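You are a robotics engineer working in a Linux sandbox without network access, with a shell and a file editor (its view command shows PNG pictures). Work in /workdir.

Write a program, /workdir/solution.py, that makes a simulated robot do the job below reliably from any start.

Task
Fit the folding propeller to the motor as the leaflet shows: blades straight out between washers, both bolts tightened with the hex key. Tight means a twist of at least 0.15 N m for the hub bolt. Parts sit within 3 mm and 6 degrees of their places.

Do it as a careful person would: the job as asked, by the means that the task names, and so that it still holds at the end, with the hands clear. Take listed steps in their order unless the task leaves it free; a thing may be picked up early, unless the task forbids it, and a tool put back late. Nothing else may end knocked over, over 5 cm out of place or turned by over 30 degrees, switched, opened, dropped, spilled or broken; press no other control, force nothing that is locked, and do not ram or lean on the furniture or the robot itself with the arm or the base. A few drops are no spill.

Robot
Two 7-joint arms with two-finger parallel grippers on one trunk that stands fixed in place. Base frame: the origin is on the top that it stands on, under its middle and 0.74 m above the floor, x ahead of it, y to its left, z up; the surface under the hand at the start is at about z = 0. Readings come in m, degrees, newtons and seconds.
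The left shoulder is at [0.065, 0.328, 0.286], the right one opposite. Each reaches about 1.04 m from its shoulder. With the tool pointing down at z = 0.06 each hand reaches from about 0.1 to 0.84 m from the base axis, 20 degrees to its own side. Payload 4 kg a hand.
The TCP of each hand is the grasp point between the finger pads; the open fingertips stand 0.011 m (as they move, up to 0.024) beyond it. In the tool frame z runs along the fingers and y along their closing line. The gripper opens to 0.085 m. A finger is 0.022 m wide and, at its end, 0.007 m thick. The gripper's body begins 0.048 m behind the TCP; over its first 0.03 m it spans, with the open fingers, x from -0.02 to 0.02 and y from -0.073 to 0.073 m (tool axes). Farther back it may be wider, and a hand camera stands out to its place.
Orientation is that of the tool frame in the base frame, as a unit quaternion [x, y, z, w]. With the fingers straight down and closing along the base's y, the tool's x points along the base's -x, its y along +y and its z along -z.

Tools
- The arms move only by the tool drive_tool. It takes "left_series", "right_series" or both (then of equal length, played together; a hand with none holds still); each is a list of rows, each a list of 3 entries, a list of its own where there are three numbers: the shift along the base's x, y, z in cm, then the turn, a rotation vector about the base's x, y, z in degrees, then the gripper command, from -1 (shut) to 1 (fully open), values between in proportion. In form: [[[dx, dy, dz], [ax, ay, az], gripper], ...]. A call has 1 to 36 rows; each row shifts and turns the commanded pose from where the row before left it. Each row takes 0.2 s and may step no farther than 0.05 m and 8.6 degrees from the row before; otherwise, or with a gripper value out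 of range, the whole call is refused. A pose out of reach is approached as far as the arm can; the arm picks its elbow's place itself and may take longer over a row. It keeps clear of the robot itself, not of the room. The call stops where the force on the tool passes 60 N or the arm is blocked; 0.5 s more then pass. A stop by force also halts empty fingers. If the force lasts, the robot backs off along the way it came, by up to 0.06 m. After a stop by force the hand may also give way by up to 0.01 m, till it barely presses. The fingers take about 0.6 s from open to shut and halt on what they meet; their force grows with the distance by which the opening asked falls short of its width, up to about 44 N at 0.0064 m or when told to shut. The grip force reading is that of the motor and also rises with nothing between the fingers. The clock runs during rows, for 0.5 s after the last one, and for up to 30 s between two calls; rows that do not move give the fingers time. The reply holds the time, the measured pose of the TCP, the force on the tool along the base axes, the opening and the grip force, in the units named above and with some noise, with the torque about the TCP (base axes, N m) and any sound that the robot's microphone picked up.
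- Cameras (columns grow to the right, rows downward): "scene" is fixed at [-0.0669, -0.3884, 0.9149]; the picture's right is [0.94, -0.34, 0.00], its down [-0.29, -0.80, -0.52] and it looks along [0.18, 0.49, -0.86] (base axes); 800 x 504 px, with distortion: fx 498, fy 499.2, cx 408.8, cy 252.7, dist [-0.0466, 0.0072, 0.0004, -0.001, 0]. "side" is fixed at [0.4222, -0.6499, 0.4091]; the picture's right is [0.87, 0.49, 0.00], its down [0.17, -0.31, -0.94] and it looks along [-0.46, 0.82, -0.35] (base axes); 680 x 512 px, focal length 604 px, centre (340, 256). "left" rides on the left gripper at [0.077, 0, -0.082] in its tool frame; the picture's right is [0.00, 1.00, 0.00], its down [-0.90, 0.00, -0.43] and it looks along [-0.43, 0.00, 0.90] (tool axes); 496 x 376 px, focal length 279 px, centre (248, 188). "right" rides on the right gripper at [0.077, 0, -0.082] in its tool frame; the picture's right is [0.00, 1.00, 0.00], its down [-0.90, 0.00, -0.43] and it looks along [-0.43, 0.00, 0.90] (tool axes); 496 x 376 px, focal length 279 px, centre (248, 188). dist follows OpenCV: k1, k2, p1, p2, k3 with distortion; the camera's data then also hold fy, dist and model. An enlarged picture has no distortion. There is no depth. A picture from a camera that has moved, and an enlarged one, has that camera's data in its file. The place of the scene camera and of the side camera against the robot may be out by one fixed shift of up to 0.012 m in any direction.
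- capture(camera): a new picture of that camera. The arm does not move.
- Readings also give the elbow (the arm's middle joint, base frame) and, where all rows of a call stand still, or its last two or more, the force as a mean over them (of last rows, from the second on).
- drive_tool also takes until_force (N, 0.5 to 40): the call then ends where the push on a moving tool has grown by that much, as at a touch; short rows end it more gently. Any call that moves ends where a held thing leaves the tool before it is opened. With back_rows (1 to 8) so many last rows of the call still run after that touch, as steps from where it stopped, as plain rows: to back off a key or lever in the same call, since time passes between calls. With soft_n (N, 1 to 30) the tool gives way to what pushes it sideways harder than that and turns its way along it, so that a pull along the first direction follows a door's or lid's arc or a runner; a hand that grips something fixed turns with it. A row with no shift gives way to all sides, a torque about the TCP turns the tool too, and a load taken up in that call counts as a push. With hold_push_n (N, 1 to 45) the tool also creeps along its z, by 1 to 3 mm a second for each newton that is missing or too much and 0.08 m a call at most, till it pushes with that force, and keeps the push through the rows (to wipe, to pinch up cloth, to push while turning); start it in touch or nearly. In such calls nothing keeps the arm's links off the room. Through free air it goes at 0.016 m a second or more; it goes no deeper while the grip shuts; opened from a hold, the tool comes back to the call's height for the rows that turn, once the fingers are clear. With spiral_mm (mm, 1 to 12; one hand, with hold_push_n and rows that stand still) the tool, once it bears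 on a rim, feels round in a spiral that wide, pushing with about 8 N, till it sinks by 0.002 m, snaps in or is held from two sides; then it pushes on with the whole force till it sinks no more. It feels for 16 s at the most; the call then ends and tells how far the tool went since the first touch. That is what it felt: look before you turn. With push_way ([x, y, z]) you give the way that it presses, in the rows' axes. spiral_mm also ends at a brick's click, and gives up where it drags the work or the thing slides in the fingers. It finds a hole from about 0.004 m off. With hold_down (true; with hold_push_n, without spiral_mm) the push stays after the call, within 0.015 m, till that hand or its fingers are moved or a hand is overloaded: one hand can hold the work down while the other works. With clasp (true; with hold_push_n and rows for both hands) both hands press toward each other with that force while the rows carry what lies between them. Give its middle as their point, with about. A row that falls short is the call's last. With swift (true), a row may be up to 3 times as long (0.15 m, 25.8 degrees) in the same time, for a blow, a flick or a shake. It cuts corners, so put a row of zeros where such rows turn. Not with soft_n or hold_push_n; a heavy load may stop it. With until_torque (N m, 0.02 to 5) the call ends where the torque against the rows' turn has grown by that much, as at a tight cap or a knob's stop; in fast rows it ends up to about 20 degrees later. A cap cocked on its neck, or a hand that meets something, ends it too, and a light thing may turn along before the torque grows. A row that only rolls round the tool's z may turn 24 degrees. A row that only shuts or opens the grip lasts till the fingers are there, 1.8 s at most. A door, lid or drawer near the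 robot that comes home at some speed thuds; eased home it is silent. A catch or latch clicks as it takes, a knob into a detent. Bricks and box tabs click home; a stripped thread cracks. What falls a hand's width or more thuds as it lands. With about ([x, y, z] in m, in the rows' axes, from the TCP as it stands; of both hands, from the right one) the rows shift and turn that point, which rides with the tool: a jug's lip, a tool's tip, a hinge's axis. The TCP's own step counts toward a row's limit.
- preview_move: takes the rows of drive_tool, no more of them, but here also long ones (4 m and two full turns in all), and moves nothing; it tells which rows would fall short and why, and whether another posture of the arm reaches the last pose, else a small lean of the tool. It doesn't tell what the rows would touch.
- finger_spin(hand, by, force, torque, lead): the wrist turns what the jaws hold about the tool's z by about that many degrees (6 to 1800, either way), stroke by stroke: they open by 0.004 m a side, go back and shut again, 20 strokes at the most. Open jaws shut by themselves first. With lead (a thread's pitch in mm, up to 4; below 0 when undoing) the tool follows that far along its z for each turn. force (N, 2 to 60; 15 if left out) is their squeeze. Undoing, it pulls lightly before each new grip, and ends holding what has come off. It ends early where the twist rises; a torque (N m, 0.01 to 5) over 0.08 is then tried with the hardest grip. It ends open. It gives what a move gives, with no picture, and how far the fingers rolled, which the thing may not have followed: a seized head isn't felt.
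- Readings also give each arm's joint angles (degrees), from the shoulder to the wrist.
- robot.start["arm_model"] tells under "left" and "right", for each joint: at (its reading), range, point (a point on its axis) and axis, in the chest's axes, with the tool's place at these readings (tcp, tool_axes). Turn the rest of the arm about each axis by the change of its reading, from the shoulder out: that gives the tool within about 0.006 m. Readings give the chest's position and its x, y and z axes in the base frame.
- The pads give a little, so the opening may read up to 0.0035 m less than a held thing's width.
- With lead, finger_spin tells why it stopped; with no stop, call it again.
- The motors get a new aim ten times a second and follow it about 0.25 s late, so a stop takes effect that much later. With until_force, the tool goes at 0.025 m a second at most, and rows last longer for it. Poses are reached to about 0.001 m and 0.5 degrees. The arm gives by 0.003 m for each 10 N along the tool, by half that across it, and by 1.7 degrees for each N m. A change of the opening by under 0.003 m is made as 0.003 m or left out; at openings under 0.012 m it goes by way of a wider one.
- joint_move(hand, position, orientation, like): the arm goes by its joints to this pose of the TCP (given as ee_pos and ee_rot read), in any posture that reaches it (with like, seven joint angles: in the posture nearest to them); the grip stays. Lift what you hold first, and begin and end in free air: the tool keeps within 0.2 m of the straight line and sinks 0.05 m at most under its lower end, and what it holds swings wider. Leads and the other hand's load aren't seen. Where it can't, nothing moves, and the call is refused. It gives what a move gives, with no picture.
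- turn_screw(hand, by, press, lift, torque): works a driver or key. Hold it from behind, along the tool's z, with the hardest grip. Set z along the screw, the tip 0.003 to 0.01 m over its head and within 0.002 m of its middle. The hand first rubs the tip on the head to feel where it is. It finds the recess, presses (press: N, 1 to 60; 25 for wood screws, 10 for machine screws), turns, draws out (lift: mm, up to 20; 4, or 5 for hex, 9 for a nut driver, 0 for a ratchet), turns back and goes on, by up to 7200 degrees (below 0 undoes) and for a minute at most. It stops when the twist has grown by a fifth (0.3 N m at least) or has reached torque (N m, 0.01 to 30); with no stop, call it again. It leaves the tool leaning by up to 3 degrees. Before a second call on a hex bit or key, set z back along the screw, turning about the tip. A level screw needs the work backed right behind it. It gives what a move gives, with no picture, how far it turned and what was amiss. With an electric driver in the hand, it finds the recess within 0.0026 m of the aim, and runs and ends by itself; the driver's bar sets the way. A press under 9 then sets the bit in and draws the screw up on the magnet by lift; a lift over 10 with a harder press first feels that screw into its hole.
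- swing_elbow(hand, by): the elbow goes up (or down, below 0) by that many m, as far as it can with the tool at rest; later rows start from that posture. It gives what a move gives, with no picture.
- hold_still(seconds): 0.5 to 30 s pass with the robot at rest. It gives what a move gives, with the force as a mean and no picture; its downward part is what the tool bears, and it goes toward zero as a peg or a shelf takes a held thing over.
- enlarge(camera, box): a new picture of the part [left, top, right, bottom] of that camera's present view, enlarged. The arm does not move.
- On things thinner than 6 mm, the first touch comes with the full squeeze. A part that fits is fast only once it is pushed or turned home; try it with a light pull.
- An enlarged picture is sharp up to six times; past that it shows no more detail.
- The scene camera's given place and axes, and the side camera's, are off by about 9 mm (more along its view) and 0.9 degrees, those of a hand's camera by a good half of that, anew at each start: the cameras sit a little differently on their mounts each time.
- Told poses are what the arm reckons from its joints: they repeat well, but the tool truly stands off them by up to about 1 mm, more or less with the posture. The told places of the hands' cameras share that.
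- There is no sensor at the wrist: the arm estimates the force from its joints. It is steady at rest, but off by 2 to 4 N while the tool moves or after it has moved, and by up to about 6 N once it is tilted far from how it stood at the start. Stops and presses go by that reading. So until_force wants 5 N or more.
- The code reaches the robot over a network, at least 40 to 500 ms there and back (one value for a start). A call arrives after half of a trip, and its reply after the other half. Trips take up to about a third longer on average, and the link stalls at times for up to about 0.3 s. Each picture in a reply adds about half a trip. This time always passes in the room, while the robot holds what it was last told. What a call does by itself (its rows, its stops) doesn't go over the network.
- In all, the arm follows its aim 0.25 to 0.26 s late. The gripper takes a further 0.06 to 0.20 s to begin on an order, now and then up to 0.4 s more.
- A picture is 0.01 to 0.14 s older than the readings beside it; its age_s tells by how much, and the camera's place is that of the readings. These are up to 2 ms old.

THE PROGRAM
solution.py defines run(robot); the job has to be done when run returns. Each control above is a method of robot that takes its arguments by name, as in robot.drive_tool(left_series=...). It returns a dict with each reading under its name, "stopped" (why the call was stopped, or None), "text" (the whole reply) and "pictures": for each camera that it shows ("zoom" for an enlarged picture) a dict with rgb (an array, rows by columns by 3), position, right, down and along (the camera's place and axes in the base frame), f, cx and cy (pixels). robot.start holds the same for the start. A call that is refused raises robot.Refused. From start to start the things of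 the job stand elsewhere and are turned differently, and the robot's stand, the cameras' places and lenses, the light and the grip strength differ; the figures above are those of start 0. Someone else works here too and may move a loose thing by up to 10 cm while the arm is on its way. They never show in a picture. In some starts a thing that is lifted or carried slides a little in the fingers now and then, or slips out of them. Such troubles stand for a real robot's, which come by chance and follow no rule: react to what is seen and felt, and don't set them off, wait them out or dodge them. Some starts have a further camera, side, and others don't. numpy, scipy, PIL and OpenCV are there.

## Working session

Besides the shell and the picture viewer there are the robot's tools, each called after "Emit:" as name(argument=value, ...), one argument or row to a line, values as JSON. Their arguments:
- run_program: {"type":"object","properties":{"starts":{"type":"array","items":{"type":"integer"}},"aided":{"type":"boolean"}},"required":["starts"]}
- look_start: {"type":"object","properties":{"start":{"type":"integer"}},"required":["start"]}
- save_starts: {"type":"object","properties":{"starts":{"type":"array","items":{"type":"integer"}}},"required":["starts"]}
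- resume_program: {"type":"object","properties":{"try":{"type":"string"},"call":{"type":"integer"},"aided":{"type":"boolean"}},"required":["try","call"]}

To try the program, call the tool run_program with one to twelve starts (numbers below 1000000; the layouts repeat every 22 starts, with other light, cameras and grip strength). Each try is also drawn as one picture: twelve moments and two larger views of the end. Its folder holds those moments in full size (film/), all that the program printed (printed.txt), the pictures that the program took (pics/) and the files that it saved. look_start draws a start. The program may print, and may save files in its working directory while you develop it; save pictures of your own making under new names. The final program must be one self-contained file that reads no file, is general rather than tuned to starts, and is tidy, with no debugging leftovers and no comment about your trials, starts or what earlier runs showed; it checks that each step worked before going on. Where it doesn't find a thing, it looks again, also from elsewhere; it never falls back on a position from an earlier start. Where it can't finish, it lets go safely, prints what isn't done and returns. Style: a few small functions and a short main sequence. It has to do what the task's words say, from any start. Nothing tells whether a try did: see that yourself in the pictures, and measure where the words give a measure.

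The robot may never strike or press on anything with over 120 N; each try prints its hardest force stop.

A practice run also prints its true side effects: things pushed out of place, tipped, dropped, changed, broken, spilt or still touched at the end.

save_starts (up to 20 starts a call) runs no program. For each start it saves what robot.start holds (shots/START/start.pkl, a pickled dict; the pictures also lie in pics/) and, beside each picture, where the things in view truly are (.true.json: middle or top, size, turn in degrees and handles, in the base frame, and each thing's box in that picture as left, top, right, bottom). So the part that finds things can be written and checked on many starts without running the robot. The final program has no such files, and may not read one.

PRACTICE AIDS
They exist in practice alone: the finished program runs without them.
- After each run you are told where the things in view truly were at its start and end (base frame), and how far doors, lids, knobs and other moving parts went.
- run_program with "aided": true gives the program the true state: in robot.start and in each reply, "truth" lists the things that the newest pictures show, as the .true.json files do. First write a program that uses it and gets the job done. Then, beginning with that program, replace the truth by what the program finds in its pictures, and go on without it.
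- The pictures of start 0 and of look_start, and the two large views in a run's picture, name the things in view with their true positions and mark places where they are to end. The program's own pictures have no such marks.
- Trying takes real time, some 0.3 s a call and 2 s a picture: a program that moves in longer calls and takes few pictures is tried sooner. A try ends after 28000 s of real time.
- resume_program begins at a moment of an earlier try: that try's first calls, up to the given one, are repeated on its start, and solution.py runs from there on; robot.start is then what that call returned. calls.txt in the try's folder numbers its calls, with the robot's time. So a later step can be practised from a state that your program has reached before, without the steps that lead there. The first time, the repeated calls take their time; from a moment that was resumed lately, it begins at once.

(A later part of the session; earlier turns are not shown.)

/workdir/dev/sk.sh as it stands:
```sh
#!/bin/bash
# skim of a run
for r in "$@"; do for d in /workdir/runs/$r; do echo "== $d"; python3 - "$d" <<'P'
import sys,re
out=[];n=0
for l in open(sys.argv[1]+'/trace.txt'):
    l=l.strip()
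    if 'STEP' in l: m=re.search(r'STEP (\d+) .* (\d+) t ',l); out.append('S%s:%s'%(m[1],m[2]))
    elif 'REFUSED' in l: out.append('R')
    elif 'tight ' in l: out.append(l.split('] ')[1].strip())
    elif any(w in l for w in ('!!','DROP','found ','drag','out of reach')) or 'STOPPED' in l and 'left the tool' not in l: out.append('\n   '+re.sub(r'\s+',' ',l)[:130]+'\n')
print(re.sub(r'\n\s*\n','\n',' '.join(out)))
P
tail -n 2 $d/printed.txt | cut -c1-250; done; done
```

Emit:
run_program(
  starts=[16,17,13,5,6,0],
  aided=true,
)

```text
start 16: the program ran to its end; ended at 1398 s after 599 calls; force stops 0; side effects: none; picture: runs/066_start16/film.png
truly, at the start (base frame, m): propeller blade middle [0.204, 0.012, 0.007], turned -158.0 degrees; nylon washer middle [0.245, 0.575, 0.016], turned 90.0 degrees; nylon washer middle [0.198, 0.575, 0.016], turned 90.0 degrees; propeller blade middle [0.085, -0.175, 0.007], turned -152.0 degrees; nylon washer middle [0.245, 0.625, 0.016], turned 90.0 degrees; nylon washer middle [0.198, 0.625, 0.016], turned 90.0 degrees; clamp plate middle [0.162, 0.514, 0.004], turned 164.0 degrees; hub bolt middle [0.155, 0.575, 0.015], turned 90.0 degrees; hub bolt middle [0.155, 0.625, 0.015], turned 90.0 degrees; t-handle hex key middle [0.095, 0.6, 0.066], turned 90.0 degrees; tape measure middle [-0.22, 0.77, 0.033], turned 73.0 degrees
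truly, at the end (base frame, m): propeller blade middle [0.145, 0.386, 0.061], turned 90.0 degrees; nylon washer middle [0.145, 0.223, 0.053], turned -57.0 degrees; nylon washer middle [0.145, 0.277, 0.053], turned 54.0 degrees; propeller blade middle [0.145, 0.114, 0.061], turned -90.0 degrees; nylon washer middle [0.145, 0.223, 0.065], turned 49.0 degrees; nylon washer middle [0.145, 0.277, 0.065], turned 105.0 degrees; clamp plate middle [0.145, 0.25, 0.07], turned 90.0 degrees; hub bolt middle [0.145, 0.223, 0.072], turned -77.0 degrees; hub bolt middle [0.145, 0.277, 0.072], turned 38.0 degrees
calls 599 time 1398.3 cpu 75

start 17: the program ran to its end; ended at 1876 s after 876 calls; force stops 0; side effects: fp bolt1 on the floor; picture: runs/066_start17/film.png
truly, at the start (base frame, m): propeller blade middle [0.076, 0.54, 0.007], turned -19.0 degrees; nylon washer middle [0.055, -0.075, 0.016], turned -90.0 degrees; nylon washer middle [0.102, -0.075, 0.016], turned -90.0 degrees; propeller blade middle [0.119, 0.742, 0.007], turned 127.0 degrees; nylon washer middle [0.055, -0.125, 0.016], turned -90.0 degrees; nylon washer middle [0.102, -0.125, 0.016], turned -90.0 degrees; clamp plate middle [0.208, 0.027, 0.004], turned -138.0 degrees; hub bolt middle [0.145, -0.075, 0.015], turned -90.0 degrees; hub bolt middle [0.145, -0.125, 0.015], turned -90.0 degrees; t-handle hex key middle [0.205, -0.1, 0.066], turned -90.0 degrees; washer carton middle [0.545, 0.755, 0.035], turned -86.0 degrees; leaflet middle [0.374, 0.343, 0.133], turned -74.0 degrees
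truly, at the end (base frame, m): propeller blade middle [0.154, 0.114, 0.061], turned -90.0 degrees; nylon washer middle [0.155, 0.277, 0.053], turned -57.0 degrees; nylon washer middle [0.155, 0.223, 0.053], turned -105.0 degrees; propeller blade middle [0.155, 0.387, 0.061], turned 90.0 degrees; nylon washer middle [0.155, 0.277, 0.066], turned 115.0 degrees; nylon washer middle [0.155, 0.223, 0.066], turned 99.0 degrees; clamp plate middle [0.155, 0.25, 0.071], turned 90.0 degrees; hub bolt middle [0.154, 0.218, 0.08], turned -14.0 degrees; hub bolt middle [-0.346, -0.181, -0.73], turned 164.0 degrees
Trying again: the hand met something above the clamp plate.
Trying again: neither arm can get at a bolt.
Trying again: neither arm can get at a bolt.
Trying again: neither arm can get at a bolt.
Trying again: neither arm can get at a bolt.
Trying again: neither arm can get at a bolt.
Trying again: neither arm can get at a bolt.
Trying again: neither arm can get at a bolt.
Trying again: the bolt has moved.
Trying again: neither arm can get at a bolt.
Trying again: neither arm can get at a bolt.
Trying again: neither arm can get at a bolt.
Trying again: neither arm can get at a bolt.
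Stopped: it does not work to fit a bolt. Not done: fit a bolt, fit a bolt, tighten a bolt, tighten a bolt.
calls 876 time 1875.9 cpu 349

start 13: the program ran to its end; ended at 1661 s after 812 calls; force stops 0; side effects: none; picture: runs/066_start13/film.png
truly, at the start (base frame, m): propeller blade middle [0.19, -0.524, 0.007], turned 154.0 degrees; nylon washer middle [0.245, 0.075, 0.016], turned 90.0 degrees; nylon washer middle [0.198, 0.075, 0.016], turned 90.0 degrees; propeller blade middle [0.212, -0.679, 0.007], turned -160.0 degrees; nylon washer middle [0.245, 0.125, 0.016], turned 90.0 degrees; nylon washer middle [0.198, 0.125, 0.016], turned 90.0 degrees; clamp plate middle [0.265, -0.094, 0.004], turned -36.0 degrees; hub bolt middle [0.134, 0.076, 0.012], turned 143.0 degrees; hub bolt middle [0.138, 0.115, 0.012], turned 156.0 degrees
truly, at the end (base frame, m): propeller blade middle [0.146, -0.386, 0.061], turned -90.0 degrees; nylon washer middle [0.145, -0.223, 0.053], turned -58.0 degrees; nylon washer middle [0.145, -0.277, 0.053], turned 120.0 degrees; propeller blade middle [0.146, -0.113, 0.061], turned 90.0 degrees; nylon washer middle [0.145, -0.223, 0.065], turned -120.0 degrees; nylon washer middle [0.146, -0.277, 0.065], turned 139.0 degrees; clamp plate middle [0.145, -0.25, 0.07], turned -90.0 degrees; hub bolt middle [0.145, -0.223, 0.072], turned -8.0 degrees; hub bolt middle [0.145, -0.277, 0.072], turned -34.0 degrees
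calls 812 time 1660.9 cpu 71

start 5: the program ran to its end; ended at 2510 s after 1161 calls; force stops 0; side effects: none; picture: runs/066_start5/film.png
truly, at the start (base frame, m): propeller blade middle [0.174, 0.548, 0.007], turned -1.0 degrees; nylon washer middle [0.055, -0.075, 0.016], turned -90.0 degrees; nylon washer middle [0.102, -0.075, 0.016], turned -90.0 degrees; propeller blade middle [0.173, 0.7, 0.007], turned 158.0 degrees; nylon washer middle [0.055, -0.125, 0.016], turned -90.0 degrees; nylon washer middle [0.102, -0.125, 0.016], turned -90.0 degrees; clamp plate middle [0.025, 0.141, 0.004], turned 59.0 degrees; hub bolt middle [0.145, -0.075, 0.015], turned -90.0 degrees; hub bolt middle [0.149, -0.107, 0.011], turned 100.0 degrees; t-handle hex key middle [0.205, -0.1, 0.066], turned -90.0 degrees; leaflet middle [0.315, 0.222, 0.133], turned -90.0 degrees; tape measure middle [0.52, -0.27, 0.033], turned -107.0 degrees
truly, at the end (base frame, m): propeller blade middle [0.156, 0.387, 0.061], turned 90.0 degrees; nylon washer middle [0.155, 0.223, 0.053], turned -105.0 degrees; nylon washer middle [0.155, 0.277, 0.053], turned -58.0 degrees; propeller blade middle [0.155, 0.114, 0.061], turned -90.0 degrees; nylon washer middle [0.155, 0.223, 0.065], turned 101.0 degrees; nylon washer middle [0.155, 0.277, 0.065], turned 114.0 degrees; clamp plate middle [0.155, 0.25, 0.07], turned -90.0 degrees; hub bolt middle [0.155, 0.223, 0.072], turned 8.0 degrees; hub bolt middle [0.155, 0.277, 0.072], turned -38.0 degrees
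Stopped: a hex key is nowhere to be seen. Not done: put the key in its tube.
calls 1161 time 2509.6 cpu 242

start 6: the program ran to its end; ended at 1559 s after 743 calls; force stops 0; side effects: none; picture: runs/066_start6/film.png
truly, at the start (base frame, m): propeller blade middle [0.26, 0.471, 0.007], turned -8.0 degrees; nylon washer middle [0.055, -0.075, 0.016], turned -90.0 degrees; nylon washer middle [0.102, -0.075, 0.016], turned -90.0 degrees; propeller blade middle [0.155, 0.616, 0.007], turned -31.0 degrees; nylon washer middle [0.055, -0.125, 0.016], turned -90.0 degrees; nylon washer middle [0.102, -0.125, 0.016], turned -90.0 degrees; clamp plate middle [0.061, 0.11, 0.004], turned -128.0 degrees; hub bolt middle [0.145, -0.075, 0.015], turned -90.0 degrees; hub bolt middle [0.145, -0.125, 0.015], turned -90.0 degrees; leaflet middle [0.39, 0.14, 0.133], turned -82.0 degrees; t-handle hex key middle [0.205, -0.1, 0.066], turned -90.0 degrees; tape measure middle [0.52, -0.27, 0.033], turned -107.0 degrees; washer carton middle [0.545, 0.755, 0.035], turned -86.0 degrees
truly, at the end (base frame, m): propeller blade middle [0.155, 0.114, 0.061], turned -90.0 degrees; nylon washer middle [0.155, 0.278, 0.053], turned -58.0 degrees; nylon washer middle [0.155, 0.223, 0.053], turned -33.0 degrees; propeller blade middle [0.156, 0.386, 0.061], turned 90.0 degrees; nylon washer middle [0.155, 0.277, 0.065], turned 117.0 degrees; nylon washer middle [0.154, 0.223, 0.065], turned 101.0 degrees; clamp plate middle [0.154, 0.25, 0.07], turned 90.0 degrees; hub bolt middle [0.155, 0.223, 0.072], turned 5.0 degrees; hub bolt middle [0.155, 0.277, 0.072], turned 14.0 degrees
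calls 743 time 1558.8 cpu 75

start 0: the program ran to its end; ended at 1488 s after 648 calls; force stops 0; side effects: none; picture: runs/066_start0/film.png
truly, at the start (base frame, m): propeller blade middle [0.197, 0.548, 0.007], turned 4.0 degrees; nylon washer middle [0.055, -0.075, 0.016], turned -90.0 degrees; nylon washer middle [0.102, -0.075, 0.016], turned -90.0 degrees; propeller blade middle [0.192, 0.681, 0.007], turned 6.0 degrees; nylon washer middle [0.055, -0.125, 0.016], turned -90.0 degrees; nylon washer middle [0.102, -0.125, 0.016], turned -90.0 degrees; clamp plate middle [0.099, -0.218, 0.004], turned -146.0 degrees; hub bolt middle [0.145, -0.075, 0.015], turned -90.0 degrees; hub bolt middle [0.171, -0.114, 0.012], turned -83.0 degrees; t-handle hex key middle [0.205, -0.1, 0.066], turned -90.0 degrees; leaflet middle [0.467, 0.18, 0.133], turned -84.0 degrees; tape measure middle [0.52, -0.27, 0.033], turned -107.0 degrees
truly, at the end (base frame, m): propeller blade middle [0.154, 0.387, 0.061], turned 90.0 degrees; nylon washer middle [0.155, 0.224, 0.053], turned -105.0 degrees; nylon washer middle [0.155, 0.278, 0.053], turned 153.0 degrees; propeller blade middle [0.155, 0.114, 0.061], turned -90.0 degrees; nylon washer middle [0.155, 0.224, 0.065], turned 101.0 degrees; nylon washer middle [0.155, 0.277, 0.065], turned 118.0 degrees; clamp plate middle [0.155, 0.25, 0.07], turned 90.0 degrees; hub bolt middle [0.155, 0.223, 0.072], turned 0.0 degrees; hub bolt middle [0.155, 0.277, 0.072], turned -25.0 degrees
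calls 648 time 1488.2 cpu 80
```

```bash
cd /workdir; dev/sk.sh '066_*'
```

```text
== /workdir/runs/066_start0
S0:1 S1:2 S2:3 S3:4 S4:5 S5:6 S6:7 S7:8 S8:9 S9:9 S10:9 S11:10 tight True tight True
calls 648 time 1488.2 cpu 80
== /workdir/runs/066_start13
S0:1 S1:2 S2:3 S3:4 S4:5 S5:6 R S6:7 S7:8 
   [219] !! in travel : a bolt is lost
   [224] found [226. 328. 6.] slant 75 TRUE-seen [-0.1 -0.9 0.2] yaw 75.1 tilt 74.0
 S8:8 S9:8 S10:8 S11:9 S12:9 S13:9 S14:10 tight False tight False tight True S15:10 S16:10 tight False tight True
calls 812 time 1660.9 cpu 71
== /workdir/runs/066_start16
S0:1 S1:2 S2:3 S3:4 S4:5 S5:6 R S6:7 
   [201] drag clamp plate left [161. 515. 4.] [60. 0. 0.] tilt 35
   [213] !! in fit_part : a clamp plate is lost
   [230] found [221. 515. 4.] slant 0 TRUE-seen [ 0.6 -0.9 0. ] yaw -0.1 tilt 0.0
 S7:7 S8:8 S9:9 S10:10 tight True tight True
calls 599 time 1398.3 cpu 75
== /workdir/runs/066_start17
S0:1 S1:2 S2:3 S3:4 
   [123] !! in travel : a blade is lost
   [147] found [253. 287. 6.] slant 0 TRUE-seen [ 0.4 -0. 0.7] yaw -0.0 tilt 0.0
 S4:4 
   [151] drag blade right [253. 287. 6.] [ -0. -25. 0.] tilt 0
   [160] !! in fit_part : a blade is lost
   [175] found [253. 262. 6.] slant 0 TRUE-seen [0.1 0.8 0.7] yaw -0.2 tilt 0.0
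 S5:4 S6:5 S7:6 S8:7 
   [257] !! in pick : the hand met something above the clamp plate
 S9:7 
   [257] drag clamp plate right [207. 28. 4.] [60. 0. 0.] tilt 0
   [275] !! in fit_part : a clamp plate is lost
   [290] found [256. 27. 4.] slant 0 TRUE-seen [0.8 0.2 0. ] yaw 0.6 tilt 0.0
 S10:7 S11:8 
   [401] !! in set_down : a bolt is lost
   [419] found [132. 243. 48.] slant 75 TRUE-seen [ 23.9 -23.2 32.2] yaw -14.9 tilt 80.0
 S12:8 
   [425] !! in plan_drag : neither arm can get at a bolt
 S13:8 
   [425] !! in plan_drag : neither arm can get at a bolt
 S14:8 
   [425] !! in plan_drag : neither arm can get at a bolt
 S15:8 
   [425] !! in plan_drag : neither arm can get at a bolt
 S16:8 
   [425] !! in plan_drag : neither arm can get at a bolt
 S17:8 
   [425] !! in plan_drag : neither arm can get at a bolt
 S18:8 
   [425] !! in plan_drag : neither arm can get at a bolt
 S19:8 
   [457] !! in set_down : a bolt is lost
   [465] found [158. 238. 88.] slant 179 TRUE-seen [-0.4 0.4 -4.9] yaw -13.7 tilt 180.0
 S20:8 
   [469] drag bolt right [158. 238. 88.] [60. 0. 0.] tilt 35
   [485] !! in fit_part : a bolt is lost
   [491] found [301. 158. 6.] slant 75 TRUE-seen [0.3 0.9 0.2] yaw -74.3 tilt 74.0
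 S21:8 S22:8 
   [525] !! in pick : the bolt has moved
 S23:8 
   [538] !! in travel : a bolt is lost
   [545] found [ 11. -81. 6.] slant 74 TRUE-seen [-0.5 -0.5 0.2] yaw -43.8 tilt 74.0
 S24:8 
   [559] drag bolt left [ 11. -81. 6.] [-10. -23. 0.] tilt 45
   [575] !! in fit_part : a bolt is lost
   [580] found [ 10. -85. 6.] slant 75 TRUE-seen [0.6 0.7 0.2] yaw -73.9 tilt 74.0
 S25:8 
   [588] drag bolt left [ 10. -85. 6.] [-10. -23. 0.] tilt 55
   [598] !! in fit_part : a bolt is lost
   [603] found [ 7. -89. 6.] slant 90 TRUE-seen [-0.5 0.3 -0.5] yaw -41.7 tilt 89.0
 S26:8 
   [621] drag bolt left [ 7. -89. 6.] [ -0. -60. 0.] tilt 45
   [637] !! in fit_part : a bolt is lost
   [646] found [ 4. -91. 6.] slant 90 TRUE-seen [ 2. -0.3 -0.5] yaw 88.9 tilt 89.0
 S27:8 S28:8 S29:8 
   [742] !! in set_down : a bolt is lost
   [756] found [ 15. 146. 6.] slant 90 TRUE-seen [-0.4 -0.9 -0.5] yaw -81.5 tilt 89.0
 S30:8 
   [775] !! in pick : a bolt is lost
   [776] !! in travel : the left arm was stopped on its way: stopped (left hand): the held thing left the tool; the commanded pose is
   [824] found [132. 227. 55.] slant 101 TRUE-seen [19.5 -6.7 24.6] yaw -43.9 tilt 80.0
 S31:8 
   [831] drag bolt right [132. 227. 55.] [-42. -42. 0.] tilt 20
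   [847] !! in fit_part : a bolt is lost
   [858] found [135. 266. 48.] slant 90 TRUE-seen [ 20.1 -49. 31.5] yaw 68.6 tilt 80.0
 S32:8 
   [872] !! in plan_drag : neither arm can get at a bolt
 S33:8 
   [872] !! in plan_drag : neither arm can get at a bolt
 S34:8 
   [872] !! in plan_drag : neither arm can get at a bolt
 S35:8 
   [872] !! in plan_drag : neither arm can get at a bolt

Stopped: it does not work to fit a bolt. Not done: fit a bolt, fit a bolt, tighten a bolt, tighten a bolt.
calls 876 time 1875.9 cpu 349
== /workdir/runs/066_start5
S0:1 S1:2 S2:3 S3:4 S4:5 S5:6 S6:7 S7:8 S8:9 R R R S9:9 S10:9 S11:10 tight False S12:10 tight False tight True tight True 
   [712] !! in travel : a hex key is lost
   [727] found [ 148. -149. 13.] slant 98 TRUE-seen [-0.3 0.4 0.8] yaw 0.2 tilt 99.0
 S13:10 S14:10 
   [776] !! in pick : a hex key is lost
   [820] found [314. -70. 155.] slant 42 TRUE-seen [ 56. -145.4 -68.4] yaw -8.2 tilt 180.0
 S15:10 
   [832] !! in pick : a hex key is lost
   [863] found [ 480. -275. 72.] slant 59
 S16:10 
   [872] drag hex key right [ 480. -275. 72.] [-25. 0. 0.] tilt 0
   [886] !! in fit_part : a hex key is lost
   [955] found [ 351. -209. 79.] slant 37 TRUE-seen [34.6 6.9 10.1] yaw -36.9 tilt 180.0
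 S17:10 
   [974] !! in pick : a hex key is lost
   [1057] found [ 351. -208. 79.] slant 36 TRUE-seen [34.5 6.2 9.6] yaw -10.2 tilt 180.0
 S18:10 
   [1083] !! in pick : a hex key is lost
   [1157] !! in search : a hex key is nowhere to be seen

Stopped: a hex key is nowhere to be seen. Not done: put the key in its tube.
calls 1161 time 2509.6 cpu 242
== /workdir/runs/066_start6
S0:1 
   [55] !! in travel : a washer is lost
   [60] found [141. 7. 1.] slant 0 TRUE-seen [-0.2 0.6 -0.3] yaw 21.0 tilt 180.0
 S1:1 
   [76] !! in pick : a washer is lost
   [81] found [140. 5. 1.] slant 0
 S2:1 
   [91] !! in pick : a washer is lost
   [97] found [216. -11. 1.] slant 0 TRUE-seen [ 0.6 0.4 -0.2] yaw 18.0 tilt 180.0
 S3:1 S4:2 S5:3 S6:3 S7:4 S8:5 S9:6 S10:7 S11:8 S12:9 S13:10 tight False tight False S14:10 tight False tight True S15:10 tight False tight True
calls 743 time 1558.8 cpu 75
```

View /workdir/runs/066_start5/film.png

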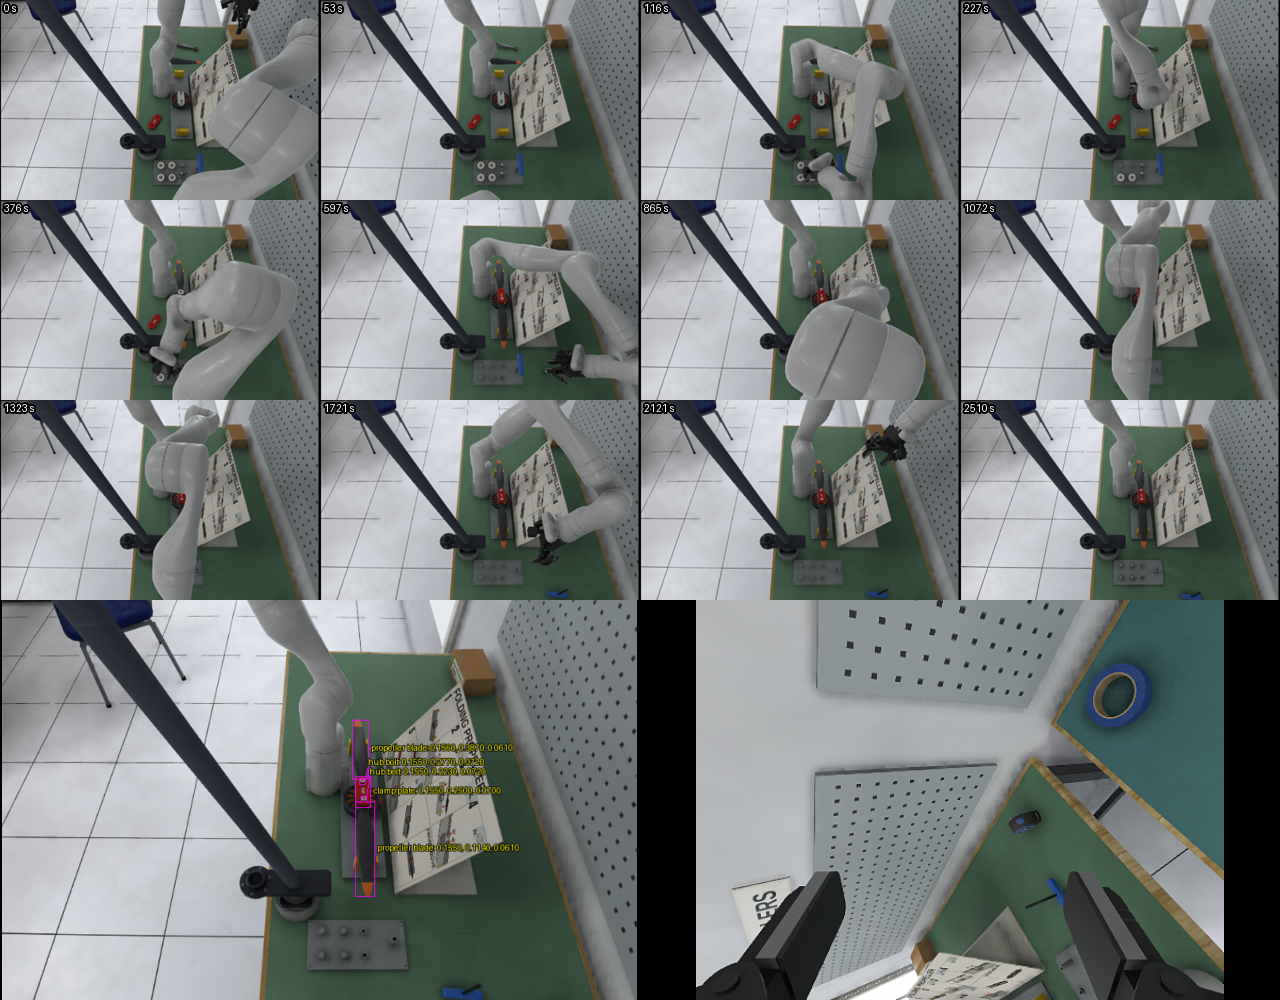

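```bash
cd /workdir; awk '/STEP 12 /,0' runs/066_start5/trace.txt | cut -c1-190 | sed 's/  */ /g' | head -90
```

```text
[416] STEP 12 tighten a bolt 10 t 881 cpu 142
[416] pick hex key r m-10.4 t-8 yaw-90 at [ 202. -102. 5.] w 18 30.0
[418] #74 look_again hex key q0.80 n134 [-0.1 0.3 -0.2 0. -0. 0.1] TRUE-seen [2.1 0.8 0.4] yaw 0.1 tilt 2.0
[421] feel False short 0.1 F [-1. -1. -0.] 
[423] gap 18.0
[427] #75 line_up clamp plate q0.75 n127 [ 0.4 0.4 -0. 0. -0. 0.1] TRUE-seen [-0.3 0.2 0.4] yaw -0.7 tilt 0.0
[429] #76 check_key_hold held key q0.61 n155 [-0.7 0.8 0.5 0.6 0.5 -0.1] TRUE-seen [1.4 1.2 0.5] yaw 0.1 tilt 1.0
[431] #77 check_key_hold held key q0.75 n154 [-0.9 0.5 0.4 0.5 0.6 -0.2] TRUE-seen [ 2.1 1.2 -0.5] yaw 0.2 tilt 1.0
[433] #78 check_key_hold held key q0.94 n152 [ 2.6 0.2 0.1 0.5 -1.2 -0.1] TRUE-seen [0.7 1.7 0.3] yaw 0.1 tilt 1.0
[435] feel True short 7.7 F [-2. -1. 2.] z 74.3
[435] off [0.2 0.4] tip [ 9.3 1.6 127.4] sl 0.2
[438] feel True short 7.4 F [-1. -1. 1.] z 87.0
[438] off [ 0. -0.] tip [ 9.5 1.6 127.1] sl 0.2
[441] #79 find_head bolt head q0.98 n58 [-0.4 -0.2 0. -0. -0. 0. ] 
[441] tighten 180 [155.2 222.5] floor 74.6 top 87.0
[443] feel False short 2.9 F [-1. -2. 6.] z 82.2
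[443] off [1. 0.2] tip [ 9.5 1.6 127.1] sl 0.3
[444] turn False yaw 172 z 81.5 M 0.11 F [-1. 1. 1.] gap 18.0
[447] feel True short 3.1 F [-1. -2. 2.] z 81.6
[447] off [0.6 0.4] tip [ 10. 1.5 127. ] sl 0.1
[448] turn False yaw 172 z 81.5 M 0.12 F [-1. 1. -2.] gap 18.0
[451] feel False short 3.0 F [-1. -2. 6.] z 81.0
[451] off [0.1 0.3] tip [ 10.3 1.3 127. ] sl 0.1
[452] turn False yaw 173 z 80.6 M 0.11 F [-1. 1. -1.] gap 18.0
[455] feel True short 2.9 F [-2. -1. 1.] z 80.3
[455] off [0.4 0.2] tip [ 10.3 1.1 126.9] sl 0.1
[456] turn False yaw 173 z 80.2 M 0.11 F [-2. -2. 1.] gap 18.0
[459] feel True short 10.9 F [-1. -1. 3.] z 87.6
[459] off [-0.4 0.8] tip [ 10.5 1. 126.9] sl 0.0
[459] tight False
[463] #80 line_up clamp plate q0.78 n126 [ 0. -0.3 -0. 0. -0. 0. ] TRUE-seen [-0.3 0.5 0.4] yaw -0.7 tilt 0.0
[465] #81 check_key_hold held key q0.66 n146 [ 5. 23.4 2.6 13.3 -0.4 0.8] TRUE-seen [-4.8 -7. -3.9] yaw -0.9 tilt 2.0
[467] #82 check_key_hold held key q0.70 n151 [ 0.1 2.4 -3.2 1.7 0.3 -0. ] TRUE-seen [-0.5 1.2 0.5] yaw 0.0 tilt 2.0
[469] #83 check_key_hold held key q0.88 n154 [-0.8 2.3 -3.5 1.7 0.7 0.1] TRUE-seen [-0. 1.7 0.5] yaw -0.2 tilt 2.0
[471] #84 check_key_hold held key q0.94 n155 [-0.9 2.2 -3.5 1.7 0.7 0.2] TRUE-seen [0.5 2.2 0.9] yaw -0.3 tilt 2.0
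[473] feel True short 7.6 F [-0. -1. 4.] z 74.2
[473] off [0.1 1. ] tip [ 13.2 0.2 130.1] sl 0.1
[476] feel True short 4.8 F [-0. -1. 1.] z 84.5
[476] off [0.1 1. ] tip [ 13.3 0.2 129.7] sl 0.2
[479] #85 find_head bolt head q0.92 n60 [-0.8 0.1 0. -0. 0. 0. ] 
[479] tighten 180 [154.9 222.6] floor 74.6 top 84.5
[481] feel False short 3.1 F [-1. -2. 7.] z 79.8
[481] off [0.9 0.4] tip [ 13.3 0.2 129.7] sl 0.2
[482] turn False yaw 172 z 78.9 M 0.16 F [ 0. 1. -0.] gap 18.0
[485] feel True short 3.0 F [-1. -1. 2.] z 79.1
[485] off [ 0.2 -0. ] tip [ 13.8 -0. 129.6] sl 0.1
[486] turn False yaw 173 z 79.0 M 0.07 F [-0. 1. 1.] gap 18.0
[489] feel True short 7.9 F [-1. -1. 3.] z 83.4
[489] off [-0.7 1.1] tip [ 13.9 -0. 129.6] sl 0.2
[492] feel True short 7.8 F [-1. -1. 2.] z 83.3
[492] off [-0.3 1.1] tip [ 13.9 -0. 129.6] sl 0.2
[495] feel True short 7.8 F [-1. -2. 2.] z 83.3
[495] off [-0.7 1. ] tip [ 13. -0. 129.7] sl 0.2
[498] feel False short 3.0 F [-0. -2. 6.] z 78.6
[498] off [1.1 0.5] tip [ 13.4 0.7 129.6] sl 0.3
[499] turn False yaw 172 z 77.9 M 0.06 F [0. 2. 1.] gap 18.0
[502] feel True short 2.9 F [-1. -1. 2.] z 77.8
[502] off [0.5 0.4] tip [ 13.9 0.5 129.5] sl 0.1
[503] turn False yaw 173 z 77.4 M 0.10 F [ 0. 1. -2.] gap 18.0
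[506] feel False short 2.8 F [-0. -1. 8.] z 77.1
[506] off [ 0.1 -0.2] tip [ 14.2 0.3 129.5] sl 0.2
[507] turn True yaw -57 z 77.2 M -0.02 F [-1. -1. 1.] gap 18.0
[508] turn False yaw -59 z 77.2 M 0.36 F [0. 2. 2.] gap 18.0
[509] turn False yaw -62 z 77.2 M 0.63 F [-1. 0. 1.] gap 18.0
[510] turn False yaw -53 z 77.1 M 0.01 F [-1. 0. 2.] gap 18.0
[510] bears True M 0.01
[510] tight True
[514] #86 line_up clamp plate q0.85 n124 [-0.4 0.5 -0. 0. -0. -0.6] TRUE-seen [ 0.1 -0. -0.6] yaw -0.1 tilt 0.0
[516] #87 check_key_hold held key q0.93 n156 [-1. 0. -0.4 0.2 0.2 0.2] TRUE-seen [1.6 0.1 0.9] yaw -0.1 tilt 0.0
[518] feel True short 7.1 F [-1. -0. 3.] z 73.7
[518] off [-0.2 0.6] tip [ 13.3 0.2 130.1] sl 0.2
[521] feel True short 9.2 F [-1. -1. 2.] z 88.8
[521] off [-0.2 -0.1] tip [ 13.6 0.2 129.1] sl 0.2
[524] #88 find_head bolt head q1.00 n56 [ 0.2 0.1 0. 0. 0. -0. ] 
[524] tighten 60 [155.1 277.1] floor 74.6 top 88.8
[526] feel True short 7.8 F [-0. -2. 2.] z 88.8
[526] off [-0.4 0.3] tip [ 13.6 0.2 129.1] sl 0.2
[529] feel True short 7.9 F [ 0. -1. 2.] z 88.9
[529] off [-0.1 0.1] tip [ 13.6 0.2 129.1] sl 0.2
[532] feel True short 7.5 F [-1. -1. 2.] z 88.5
[532] off [-0.5 0.3] tip [ 12.7 0.3 129.2] sl 0.2
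[535] feel True short 7.5 F [-0. -1. 0.] z 88.5
[535] off [ 0.3 -0.3] tip [ 13.1 1. 129.2] sl 0.2
[538] feel True short 7.4 F [-0. -1. 1.] z 88.4
[538] off [0.3 0.3] tip [ 14. 1. 129.] sl 0.3
[541] feel True short 6.5 F [-1. -1. 3.] z 87.5
[541] off [0.1 0.2] tip [ 14.5 0.2 128.9] sl 0.2
[542] turn False yaw -68 z 85.8 M -0.03 F [0. 0. 1.] gap 18.0
[543] feel False short 2.5 F [-0. -1. 4.] z 83.8
[546] feel False short 3.2 F [-0. -1. 5.] z 83.8
```

```bash
cd /workdir; awk -F'[][]' '$2>=690 && $2<=880' runs/066_start5/trace.txt | cut -c1-190 | sed 's/  */ /g' | head -90
```

```text
[691] feel True short 7.8 F [ 0. -1. 2.] z 81.0
[691] off [-0.5 -1. ] tip [ 16.8 1.4 128.5] sl 0.2
[694] feel True short 8.0 F [-0. -1. 1.] z 81.2
[694] off [-0.6 -1.1] tip [ 17.6 1.4 128.4] sl 0.2
[697] feel True short 8.0 F [-0. -2. 1.] z 81.2
[697] off [-0.3 -1.1] tip [ 18.1 0.6 128.3] sl 0.2
[700] feel False short 3.0 F [ 0. -2. 6.] z 76.2
[700] off [-0.2 -0.7] tip [ 17.6 -0.1 128.4] sl 0.1
[701] turn False yaw -68 z 76.0 M 0.65 F [ 3. -4. 1.] gap 18.0
[704] feel False short 3.2 F [-0. -3. 7.] z 76.2
[704] off [ 0.1 -0.5] tip [ 17.5 0.2 128.4] sl 0.1
[705] turn True yaw -10 z 76.1 M 0.13 F [ 0. -1. -0.] gap 18.0
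[706] turn False yaw -13 z 76.0 M 0.10 F [0. 0. 0.] gap 18.0
[707] turn False yaw -15 z 76.0 M 0.42 F [ 2. -0. 1.] gap 18.0
[708] turn False yaw -18 z 76.0 M 0.79 F [2. 0. 2.] gap 18.5
[709] turn False yaw -6 z 76.3 M 0.09 F [-0. -1. 1.] gap 18.0
[709] bears True M 0.09
[709] tight True
[710] set r m-10.4 t-8 yaw-90 at [ 202. -102. 5.]
[712] STOPPED joint_move stopped (right hand): the held thing left the tool; the commanded pose is now the measured one
[712] TEXT heard: thud
[712] !! in travel : a hex key is lost
[712] search hex key [203. -92. 159.]
[717] #90 fallen fallen key 2 [ 147. -138. 7.] slant 12.5
[727] #91 round hex key 5 face True slant 98 TRUE-seen [-0.3 0.4 0.8] yaw 0.2 tilt 99.0
[727] found [ 148. -149. 13.] slant 98 TRUE-seen [-0.3 0.4 0.8] yaw 0.2 tilt 99.0
[727] inspect
[731] #92 look_down_on clamp plate q0.81 n182 [ 0.7 -0.1 -0.1 -0. -0. -0. ] TRUE-seen [-0.6 0.1 -0.5] yaw -0.1 tilt 0.0
[733] #93 look_down_on blade q0.96 n224 [ 0.3 -0.2 -0.1 0. -0. -0.1] TRUE-seen [ 0.1 -1.3 0.5] yaw 0.2 tilt 0.0
[735] #94 look_down_on blade q0.98 n228 [ 0.2 0.6 -0.1 -0. 0. -0.2] TRUE-seen [-0. 2.4 0.5] yaw 0.4 tilt 0.0
[735] inspected [1, 2, 3, 4, 5, 6, 7, 8, 9]
[735] STEP 13 put the key in its tube 10 t 1468 cpu 161
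[735] pick hex key l m-1.8 t14 yaw95 at [140. -55. 27.] w 6.5 18.5
[749] #95 look_again hex key q0.94 n203 [ 0. 0.6 0.8 -0.3 -0.1 -0. ] TRUE-seen [-0.3 -0.2 -0.3] yaw 0.3 tilt 99.0
[752] feel False short -0.7 F [-1. -1. 1.] 
[754] gap 6.7
[754] set l m-0.0 t25 yaw106 at [ 354. -141. 3.]
[757] feel False short 2.2 F [-2. -1. 4.] z 4.0
[761] #96 look_again hex key q0.95 n201 [ 1.4 -0.6 0.1 -0. -0. -0.4] TRUE-seen [ 0. -0.3 2.7] yaw -0.4 tilt 90.0
[761] STEP 14 put the key in its tube 10 t 1513 cpu 163
[761] pick hex key r m-6.4 t-42 yaw105 at [ 356. -142. 3.] w 6.5 16.5
[771] #97 look_again hex key q0.82 n248 [-1.1 -0.3 0.1 -0. -0. 0.1] TRUE-seen [ 1. -0.1 2.6] yaw -0.5 tilt 90.0
[774] feel False short -0.2 F [ 1. -1. 0.] 
[776] STOPPED drive_tool stopped in row 6 (right hand): the held thing left the tool; the commanded pose is now the measured one
[776] !! in pick : a hex key is lost
[776] search hex key [ 379. -235. 68.]
[803] #108 fallen hex key 3 [300. 0. 91.] slant 46.3
[820] #109 round hex key 5 face True slant 42 TRUE-seen [ 56. -145.4 -68.4] yaw -8.2 tilt 180.0
[820] found [314. -70. 155.] slant 42 TRUE-seen [ 56. -145.4 -68.4] yaw -8.2 tilt 180.0
[820] inspect
[823] #110 look_down_on clamp plate q0.84 n183 [ 0.7 0.3 -0.2 -0. -0. -0.1] TRUE-seen [-1.3 -0.2 -0.3] yaw 0.0 tilt 0.0
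[825] #111 look_down_on blade q0.96 n224 [ 0.6 0.5 -0. 0. 0. -0.1] TRUE-seen [-0.4 -1.8 0.5] yaw 0.3 tilt 0.0
[827] #112 look_down_on blade q0.96 n227 [ 0.8 0.5 -0. -0. 0. -0.1] TRUE-seen [-1. 1.9 0.6] yaw 0.5 tilt 0.0
[827] inspected [1, 2, 3, 4, 5, 6, 7, 8, 9]
[827] STEP 15 put the key in its tube 10 t 1676 cpu 174
[827] pick hex key l m-6.4 t4 yaw93 at [306. -7. 84.] w 6.5 16.5
[832] #113 look_again hex key q0.10 n118 [-0.8 3.8 6.1 0.2 -0. 0.6] TRUE-seen [ 56.4 -149.1 -74.4] yaw -8.8 tilt 180.0
[832] !! in pick : a hex key is lost
[832] search hex key [314. -70. 155.]
[848] #120 fallen hex key 3 [ 486. -356. 21.] slant 59.5
[863] #121 round hex key 5 face True slant 59 
[863] found [ 480. -275. 72.] slant 59 
[863] inspect
[868] #122 look_down_on clamp plate q0.88 n182 [-0.3 0.3 -0.2 -0. -0. -0.2] TRUE-seen [-1. -0.5 -0.2] yaw 0.3 tilt 0.0
[870] #123 look_down_on blade q0.97 n224 [ 0.2 -0.5 -0. 0. 0. -0.1] TRUE-seen [-0.5 -1.3 0.6] yaw 0.3 tilt 0.0
[872] #124 look_down_on blade q0.96 n226 [-0.1 0.4 -0. -0. 0. 0. ] TRUE-seen [-0.8 1.5 0.6] yaw 0.4 tilt 0.0
[872] inspected [1, 2, 3, 4, 5, 6, 7, 8, 9]
[872] STEP 16 put the key in its tube 10 t 1796 cpu 186
[872] drag hex key right [ 480. -275. 72.] [-25. 0. 0.] tilt 0
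```

```bash
cd /workdir; cat dev/src/g_finding.py
```

```text
# ---------------------------------------------------------------- finding

LOOKOUTS = [[(190, 620, 480), (190, 130, 480)],       # for the left arm
            [(290, 760, 450), (300, 330, 480), (60, 560, 500), (70, 110, 520)]]
FLAT = (6, 6, 0.2, 0.05, 0.05, 4)       # the doubt in the pose of a thing that lies on a known level


def lookout(room, arm, place):
    """The best posture that has the arm's camera look down from a place, between its merit and the arm. Or None."""
    space, options = Space(room, arm, 15), []
    for yaw, lean in product(range(0, 360, 45), (0, -12)):
        bonus = 3 * arm.busy + lean / 4 - 6 * np.sqrt(np.sin(np.radians(yaw / 2)))
        found = postures_for(space, [at(*place, yaw) @ pointing_down(25.6 + lean) @ at(*-arm.mount[:3, 3])], OPEN)
        options += [(merit + bonus - effort(posture, arm.joints) / 2, posture, arm) for merit, posture in found]
    return finest(options)


def outlooks(room, near=None):
    """Takes a camera to one lookout after another, first to those round a place. Yields its arm at each."""
    close = [] if near is None else [(room.arms, at(*near[:2]) @ (*p, 1)) for p in ((0, 0, 300), *circle(120, 320, corners=4))]
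    far = [([arm], np.multiply(place, (1, side, 1)))
           for places in LOOKOUTS for arm, side in zip(room.arms, (1, -1)) for place in places]
    for arms, place in close + far:
        if found := finest(lookout(room, arm, place[:3]) for arm in arms):
            _, posture, arm = found
            with suppress(Trouble):
                arm.jaws(OPEN)
                travel(room, arm, posture)
                yield arm


def masked(room, view, solids=()):
    view.hand += [*room.robot_solids(), *solids]
    return view


def doubt_in(shape, T):
    """The doubt in the pose of a thing at rest. Where it is level, its height and slant are known."""
    level = any(abs(slant(T) - slant(S)) < 0.4 for S in (at(), BOLT_LYING, BOLT_TIPPED, KEY_LYING))
    turn = 4 if shape.spins is not ROUND else 10 if slant(T) > 30 and shape is BOLT else 0.01
    return (*FLAT[:5], turn) if level else (6, 6, 2 if shape.spins is ROUND else 5, 4, 4, turn)


def laid_out(view, shape, poses, pixel, solids):
    """The poses on the bare table, each shifted so that the pixel shows the thing's middle.

    They rest on the solids there, but not on those that stand higher over them than a step.
    """
    level, middle, found = view.sample(view.cover(solids, 0), pixel[None, None].round()).item(), shape.points.mean(0), {}
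    for T, step in product(poses, (2, 14)):
        S = at(z=level) @ T
        for _ in range(2):
            ceiling = put(S, shape.points)[:, 2].min() + step
            S = at(*(view.ground(pixel, put(S, middle)[2]) - put(T, middle))[:2]) @ T
            S = rested(put(S, shape.points), [solid for solid in solids if solid[:, 2].max() < ceiling]) @ S
        found[S.round(2).tobytes()] = S
    return list(found.values())


def blobs(room, view, shape):
    """The middles of the patches of a shape's first colour that are as large as a fingernail and not accounted for."""
    colour, marks = shape.paint[0]
    windings = [rig.solids()[1] for rig in room.every(RIG) if colour == "orange"]
    known = view.cover(windings + [solid for thing in room.every(shape) for solid in thing.solids()])
    _, _, stats, middles = cv2.connectedComponentsWithStats((view.colours[colour] * (known == 0)).astype(np.uint8))
    for pixel, area in zip(middles[1:], stats[1:, 4]):
        place = view.ground(pixel, marks[0, 2])
        if 150 < area / view.scale(place) ** 2 < 4000 and room.on_table(place):
            yield pixel


def painted_things(room, views, shape):
    """The poses at which the views show a painted shape standing on the table, the clearest first."""
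    turns, mark, fits = np.array([at(z=TRAY_TOP * (shape is KEY), yaw=yaw) for yaw in range(0, 360, 3)]), shape.paint[0][1].mean(0), []
    for view, pixel in [(view, pixel) for view in views for pixel in blobs(room, view, shape)]:
        poses = at(*view.ground(pixel, put(turns[0], mark)[2])[:2]) @ turns @ at(*-mark[:2])
        if agreement(views, shape, poses).max() > 0.65:
            score, T = best_painted(views, shape, poses, (3, 3, 0, 0, 0, 1))
            fit = max((match(view, shape, [T], 5, FLAT) for view in views), key=lambda fit: fit.quality * min(fit.seen, 100))
            if score > 0.75 and fit.quality > 0.6:
                fits.append((score + fit.quality, fit.pose))
    return [T for _, T in sorted(fits, key=lambda fit: -fit[0])]


def joint_fit(views, shape, T, doubt=(5, 5, 5, 10, 10, 4)):
    return refine([(view, view.cover(view.hand)) for view in views], shape, T, doubt)


def best_lean(views, shape, T):
    """The best fit in several views, at any slant, that leaves a shape's first colour about where the pose T has it."""
    mark = at(*shape.paint[0][1].mean(0))
    leans = product(range(-48, 49, 8 if shape is KEY else 24), (0, -4, 4))
    guesses = [T @ mark @ pose(turn=(roll, pitch, 0)) @ inv(mark) for roll, pitch in leans]
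    for _ in range(3):
        fit = max((joint_fit(views, shape, S) for S in guesses), key=lambda fit: fit.quality)
        guesses = [fit.pose]
    level = joint_fit(views, shape, at(*fit.pose[:2, 3], TRAY_TOP * (shape is KEY), heading(fit.pose[:, 0])), FLAT)
    return level if level.quality > fit.quality - 0.1 and fit.pose[2, 3] < 12 else fit


def fallen_things(room, views, shape):
    """Yields the poses, at any height and slant, at which two or more views show a painted shape."""
    mark = shape.paint[0][1].mean(0)
    turns = np.array([at(yaw=yaw) @ pose(turn=(0, pitch, 0)) for yaw in range(0, 360, 4) for pitch in range(-32, 33, 8)])
    for pixel in blobs(room, views[-1], shape):
        poses = np.vstack([at(*views[-1].ground(pixel, z)) @ turns @ at(*-mark) for z in range(4, 220, 5)])
        lowest = (poses[:, 2, :3] @ shape.points[::20].T).min(1) + poses[:, 2, 3]
        score, T = best_painted(views, shape, poses[(lowest > -8) & (lowest < 95)], (3, 3, 3, 1, 1, 1))
        if score > 0.7 and (fit := best_lean(views, shape, T)).quality > 0.6:
            yield fit.pose


def look_round(room, thing):
    """Measures a large thing from all sides, and tells a blade's or the plate's faces apart."""
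    points, lying = put(thing.pose, thing.shape.points), thing.is_fallen()
    views = [masked(room, arm.zoom(points, 40)) for arm in islice(outlooks(room, thing.middle()), 5)]
    shape, turned = (FALLEN_KEY, KEY_LYING) if lying else (thing.shape, at())
    T = best_lean(views, shape, thing.pose @ inv(turned)).pose @ turned
    thing.pose = at(z=max(0, -put(T, thing.shape.points)[:, 2].min())) @ T
    if on_bare_table := shape in (BLADE, PLATE) and room.room_round(thing, [T]) > 4:
        thing.pose = at(*T[:2, 3], 0, heading(T[:, 0]))
    if shape is PLATE:
        thing.face_up = all(agreement([view], BLANK_FACE, thing.pose[None]) < 0.85 for view in views)
    elif on_bare_table:
        fits = [joint_fit(views, BLADE, thing.pose @ S) for S in (at(), BLADE_ROLLED)]
        thing.face_up = bool(np.mean([fit.pose[2, 1] for fit in fits]) > BLADE_ROLLED[2, 1] / 3)
    elif shape is BLADE:
        thing.face_up = None        # only on the bare table does it show


def swung_fit(views, T):
    """The best fit of a blade that has swung about its post from the pose T."""
    poses = np.array([T @ at(yaw=yaw) @ pose(turn=(0, pitch, 0)) for yaw in np.arange(-120, 120, 0.5) for pitch in (-3, 0, 4)])
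    return joint_fit(views, BLADE, poses[agreement(views, BLADE, poses).argmax()], (1, 1, 1, 3, 3, 3))


def look_down_on(room, thing):
    """Measures a part on the motor from above, as far as those on top of it let it show."""
    hidden = [solid for other in room.things if other.middle()[2] > thing.middle()[2] + 2 for solid in other.solids()]
    views = []
    for arm in islice(outlooks(room, thing.middle()), 4):
        fit = match(arm.zoom(put(thing.pose, thing.shape.points), 15, thing.shape), thing.shape, [thing.pose], 5, FLAT, hidden)
        if fit.quality < 0.6 and thing.shape is BLADE:
            views.append(masked(room, arm.snap(), hidden))
            fit = swung_fit(views, thing.pose) if len(views) > 2 else fit
        if fit.quality > 0.6:
            thing.pose = fit.pose
            return
    raise Lost(thing)


def find_leaflet(room, views):
    """The leaflet stands behind the motor, on the side to which the tray has the key."""
    behind = at(*room.the(RIG).pose[:3, 3], heading(room.the(TRAY).pose[:, 0]))
    poses = [behind @ at(*DICE.uniform((40, -220, 0, -35), (320, 220, 0, 35))) for _ in range(20000)]
    score, T = best_painted(views, LEAFLET, poses, (14, 14, 0, 0, 0, 4))
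    return [T] if score > 0.7 else []


def table_outline(views):
    """The corners of the green top, as far as the views show it."""
    pixels = [np.argwhere(cv2.erode(view.colours["green"], np.ones((7, 7))))[::7, ::-1] for view in views]
    return cv2.convexHull(np.float32([view.ground(p, 0)[:2] for view, some in zip(views, pixels) for p in some]))


def survey(room):
    """Looks the table over from above, till all the large things are found."""
    large, views = (RIG, TRAY, KEY, BLADE, PLATE), []
    for arm in outlooks(room):
        views.append(masked(room, arm.snap()))
        if len(views) < 4:
            continue
        room.table = table_outline(views)
        for shape in filter(room.lacks, large):
            room.add(shape, painted_things(room, views, shape))
        if room.every(RIG) and room.every(TRAY) and room.lacks(LEAFLET):
            room.add(LEAFLET, find_leaflet(room, views))
        if not any(map(room.lacks, (*large, LEAFLET))):
            break
    if any(map(room.lacks, (RIG, TRAY, LEAFLET))):
        raise Trouble("the motor, the tray and the leaflet are not all to be seen")
    room.unknown = 45.0


def spots(view, mask, size):
    """The pixels where something of about this size is whiter than its ground, the plainest first."""
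    span, white = size * view.scale(view.ground(view.centre, 0)), view.rgb.min(2)
    odd = cv2.subtract(white, cv2.medianBlur(white, 2 * int(1.2 * span) + 1)).astype(np.float32)
    odd = cv2.GaussianBlur(odd * (mask == 0), (0, 0), span / 3)
    peaks = np.argwhere((odd == cv2.dilate(odd, np.ones((int(span / 1.5),) * 2))) & (odd > 2))
    return sorted(peaks[:, ::-1].astype(float), key=lambda p: -odd[int(p[1]), int(p[0])])[:8]


def is_empty(view, sleeve):
    """An empty sleeve shows its black bore."""
    top = sleeve @ at(z=SLEEVE_TOP - TRAY_TOP)
    inside = view.brightness(put(top, np.vstack([circle(radius, 0) for radius in (1, 2, 3, 4)])))
    return np.percentile(inside, 20) < 0.65 * np.median(view.brightness(put(top, circle(12, 0))))


def likeness(view, shape, fit, mask):
    """How surely a fit shows a washer or a bolt: both are lighter than the ground round them."""
    light, shade = (np.median(view.brightness(put(fit.pose, marks))) for _, marks in shape.paint)
    lighter, in_sight = min(light / shade - 1, 0.5), view.shows(put(fit.pose, shape.points), mask).mean()
    return (min(fit.quality, 0.35 + 1.5 * lighter) + lighter / 4) * min(1, in_sight / 0.8)


def stray_fit(view, shape, pixel, solids):
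    """The likeliest pose in which a washer or a bolt has come to rest about a pixel, after its likeness."""
    if shape is BOLT:
        poses = [at(yaw=yaw) @ T for yaw in ROUND for T in (BOLT_LYING, BOLT_TIPPED)] + [pose((0, 0, BOLT_LONG), (180, 0, 0))]
    else:
        poses = [at()] + [at(yaw=yaw) @ pose((0, 0, z), (0, lean, 0)) for yaw in ROUND[::2] for z, lean in ((5.6, 22), (13, 60))]
        poses += [at(yaw=yaw) @ pose((0, 0, 14.2), (0, 88, 0)) for yaw in ROUND]
    poses = laid_out(view, shape, poses, pixel, solids)
    mask = view.cover(view.hand + [solid for solid in solids if solid[:, 2].max() > poses[0][2, 3] + 7])
    trials = sorted((slide(view, shape, T, mask, 7) for T in poses), key=lambda trial: -trial[0])
    fits = [refine([(view, mask)], shape, T, doubt_in(shape, T)) for _, T in trials[:10]]
    fits = [(likeness(view, shape, fit, mask) + 0.06 * (slant(fit.pose) < 1), fit) for fit in fits]
    sure, fit = max(fits, key=lambda f: f[0] + f[1].quality - 0.5 * (slant(f[1].pose) > 150))     # a bolt's head alone fits any way up
    return sure, fit.pose


def small_things(room, arm, view, shape):
    """Yields the poses of the washers or bolts that an enlarged view shows: the seated ones, then the stray ones."""
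    seats = [room.the(TRAY).pose @ T for T in (PEGS if shape is WASHER else SLEEVES)]
    seats += [plate.pose @ T for plate in room.every(PLATE) for T in HOLES if plate.step and shape is BOLT]
    for seat in seats:
        fit = match(view, shape, [seat], 3, FLAT)
        if fit.quality > 0.75 and fit.seen > 20 and (shape is WASHER or not is_empty(view, seat)):
            yield fit.pose
    known = [solid for other in (WASHER, BOLT, LEAFLET) for thing in room.every(other) for solid in thing.solids()]
    pixels = spots(view, view.cover(view.hand + known), 30 if shape is WASHER else 18)
    strays = [stray_fit(view, shape, pixel, room.solids()) for pixel in pixels if room.on_table(view.ground(pixel, 5))]
    for sure, T in sorted(strays, key=lambda stray: -stray[0]):
        if sure > 0.5:
            place = Thing(shape, T).middle()
            close = arm.zoom(place, 40, shape)
            sure, T = stray_fit(close, shape, close.project(place), room.solids())
            if sure > (0.52 if shape is WASHER else 0.6):
                yield T


def search(room, shape, near):
    """Looks for the lacking things of a shape, first about a place, then all over the table."""
    views, known = [], len(room.things)
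    for arm in outlooks(room, near):
        whole = masked(room, arm.snap())
        views = [*views[-2:], whole]
        if shape in (WASHER, BOLT):
            for tile in sorted(product((-1, 0, 1), repeat=2), key=norm):
                place = whole.ground(whole.centre + tile * whole.size / 3, 0) if any(tile) else near
                if room.lacks(shape) and room.on_table(place, -60):
                    room.add(shape, small_things(room, arm, masked(room, arm.zoom(place, 115, shape)), shape))
        elif len(views) > 1:
            room.add(shape, fallen_things(room, views, shape))
            room.add(KEY, (T @ KEY_LYING for T in fallen_things(room, views, FALLEN_KEY)))
        if not room.lacks(shape):
            break
    else:
        raise Trouble(f"a {shape.name} is nowhere to be seen")
    for thing in room.things[known:] if shape not in (WASHER, BOLT) else ():
        look_round(room, thing)


def survey_tray(room):
    """Measures the tray from close by, and finds the washers and bolts."""
    tray = room.the(TRAY)
    for arm in islice(outlooks(room, put(tray.pose, (-85, 0, 0))), 1):
        views = {shape: masked(room, arm.zoom(put(tray.pose, (-85, 0, TRAY_TOP)), 115, shape)) for shape in (WASHER, BOLT)}
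        fit = match(views[BOLT], TRAY, [tray.pose], 12, FLAT)
        if fit.quality > 0.6:
            tray.pose = fit.pose
        for shape, view in views.items():
            room.add(shape, small_things(room, arm, view, shape))
    for shape in filter(room.lacks, COUNT):
        search(room, shape, tray.middle())
```

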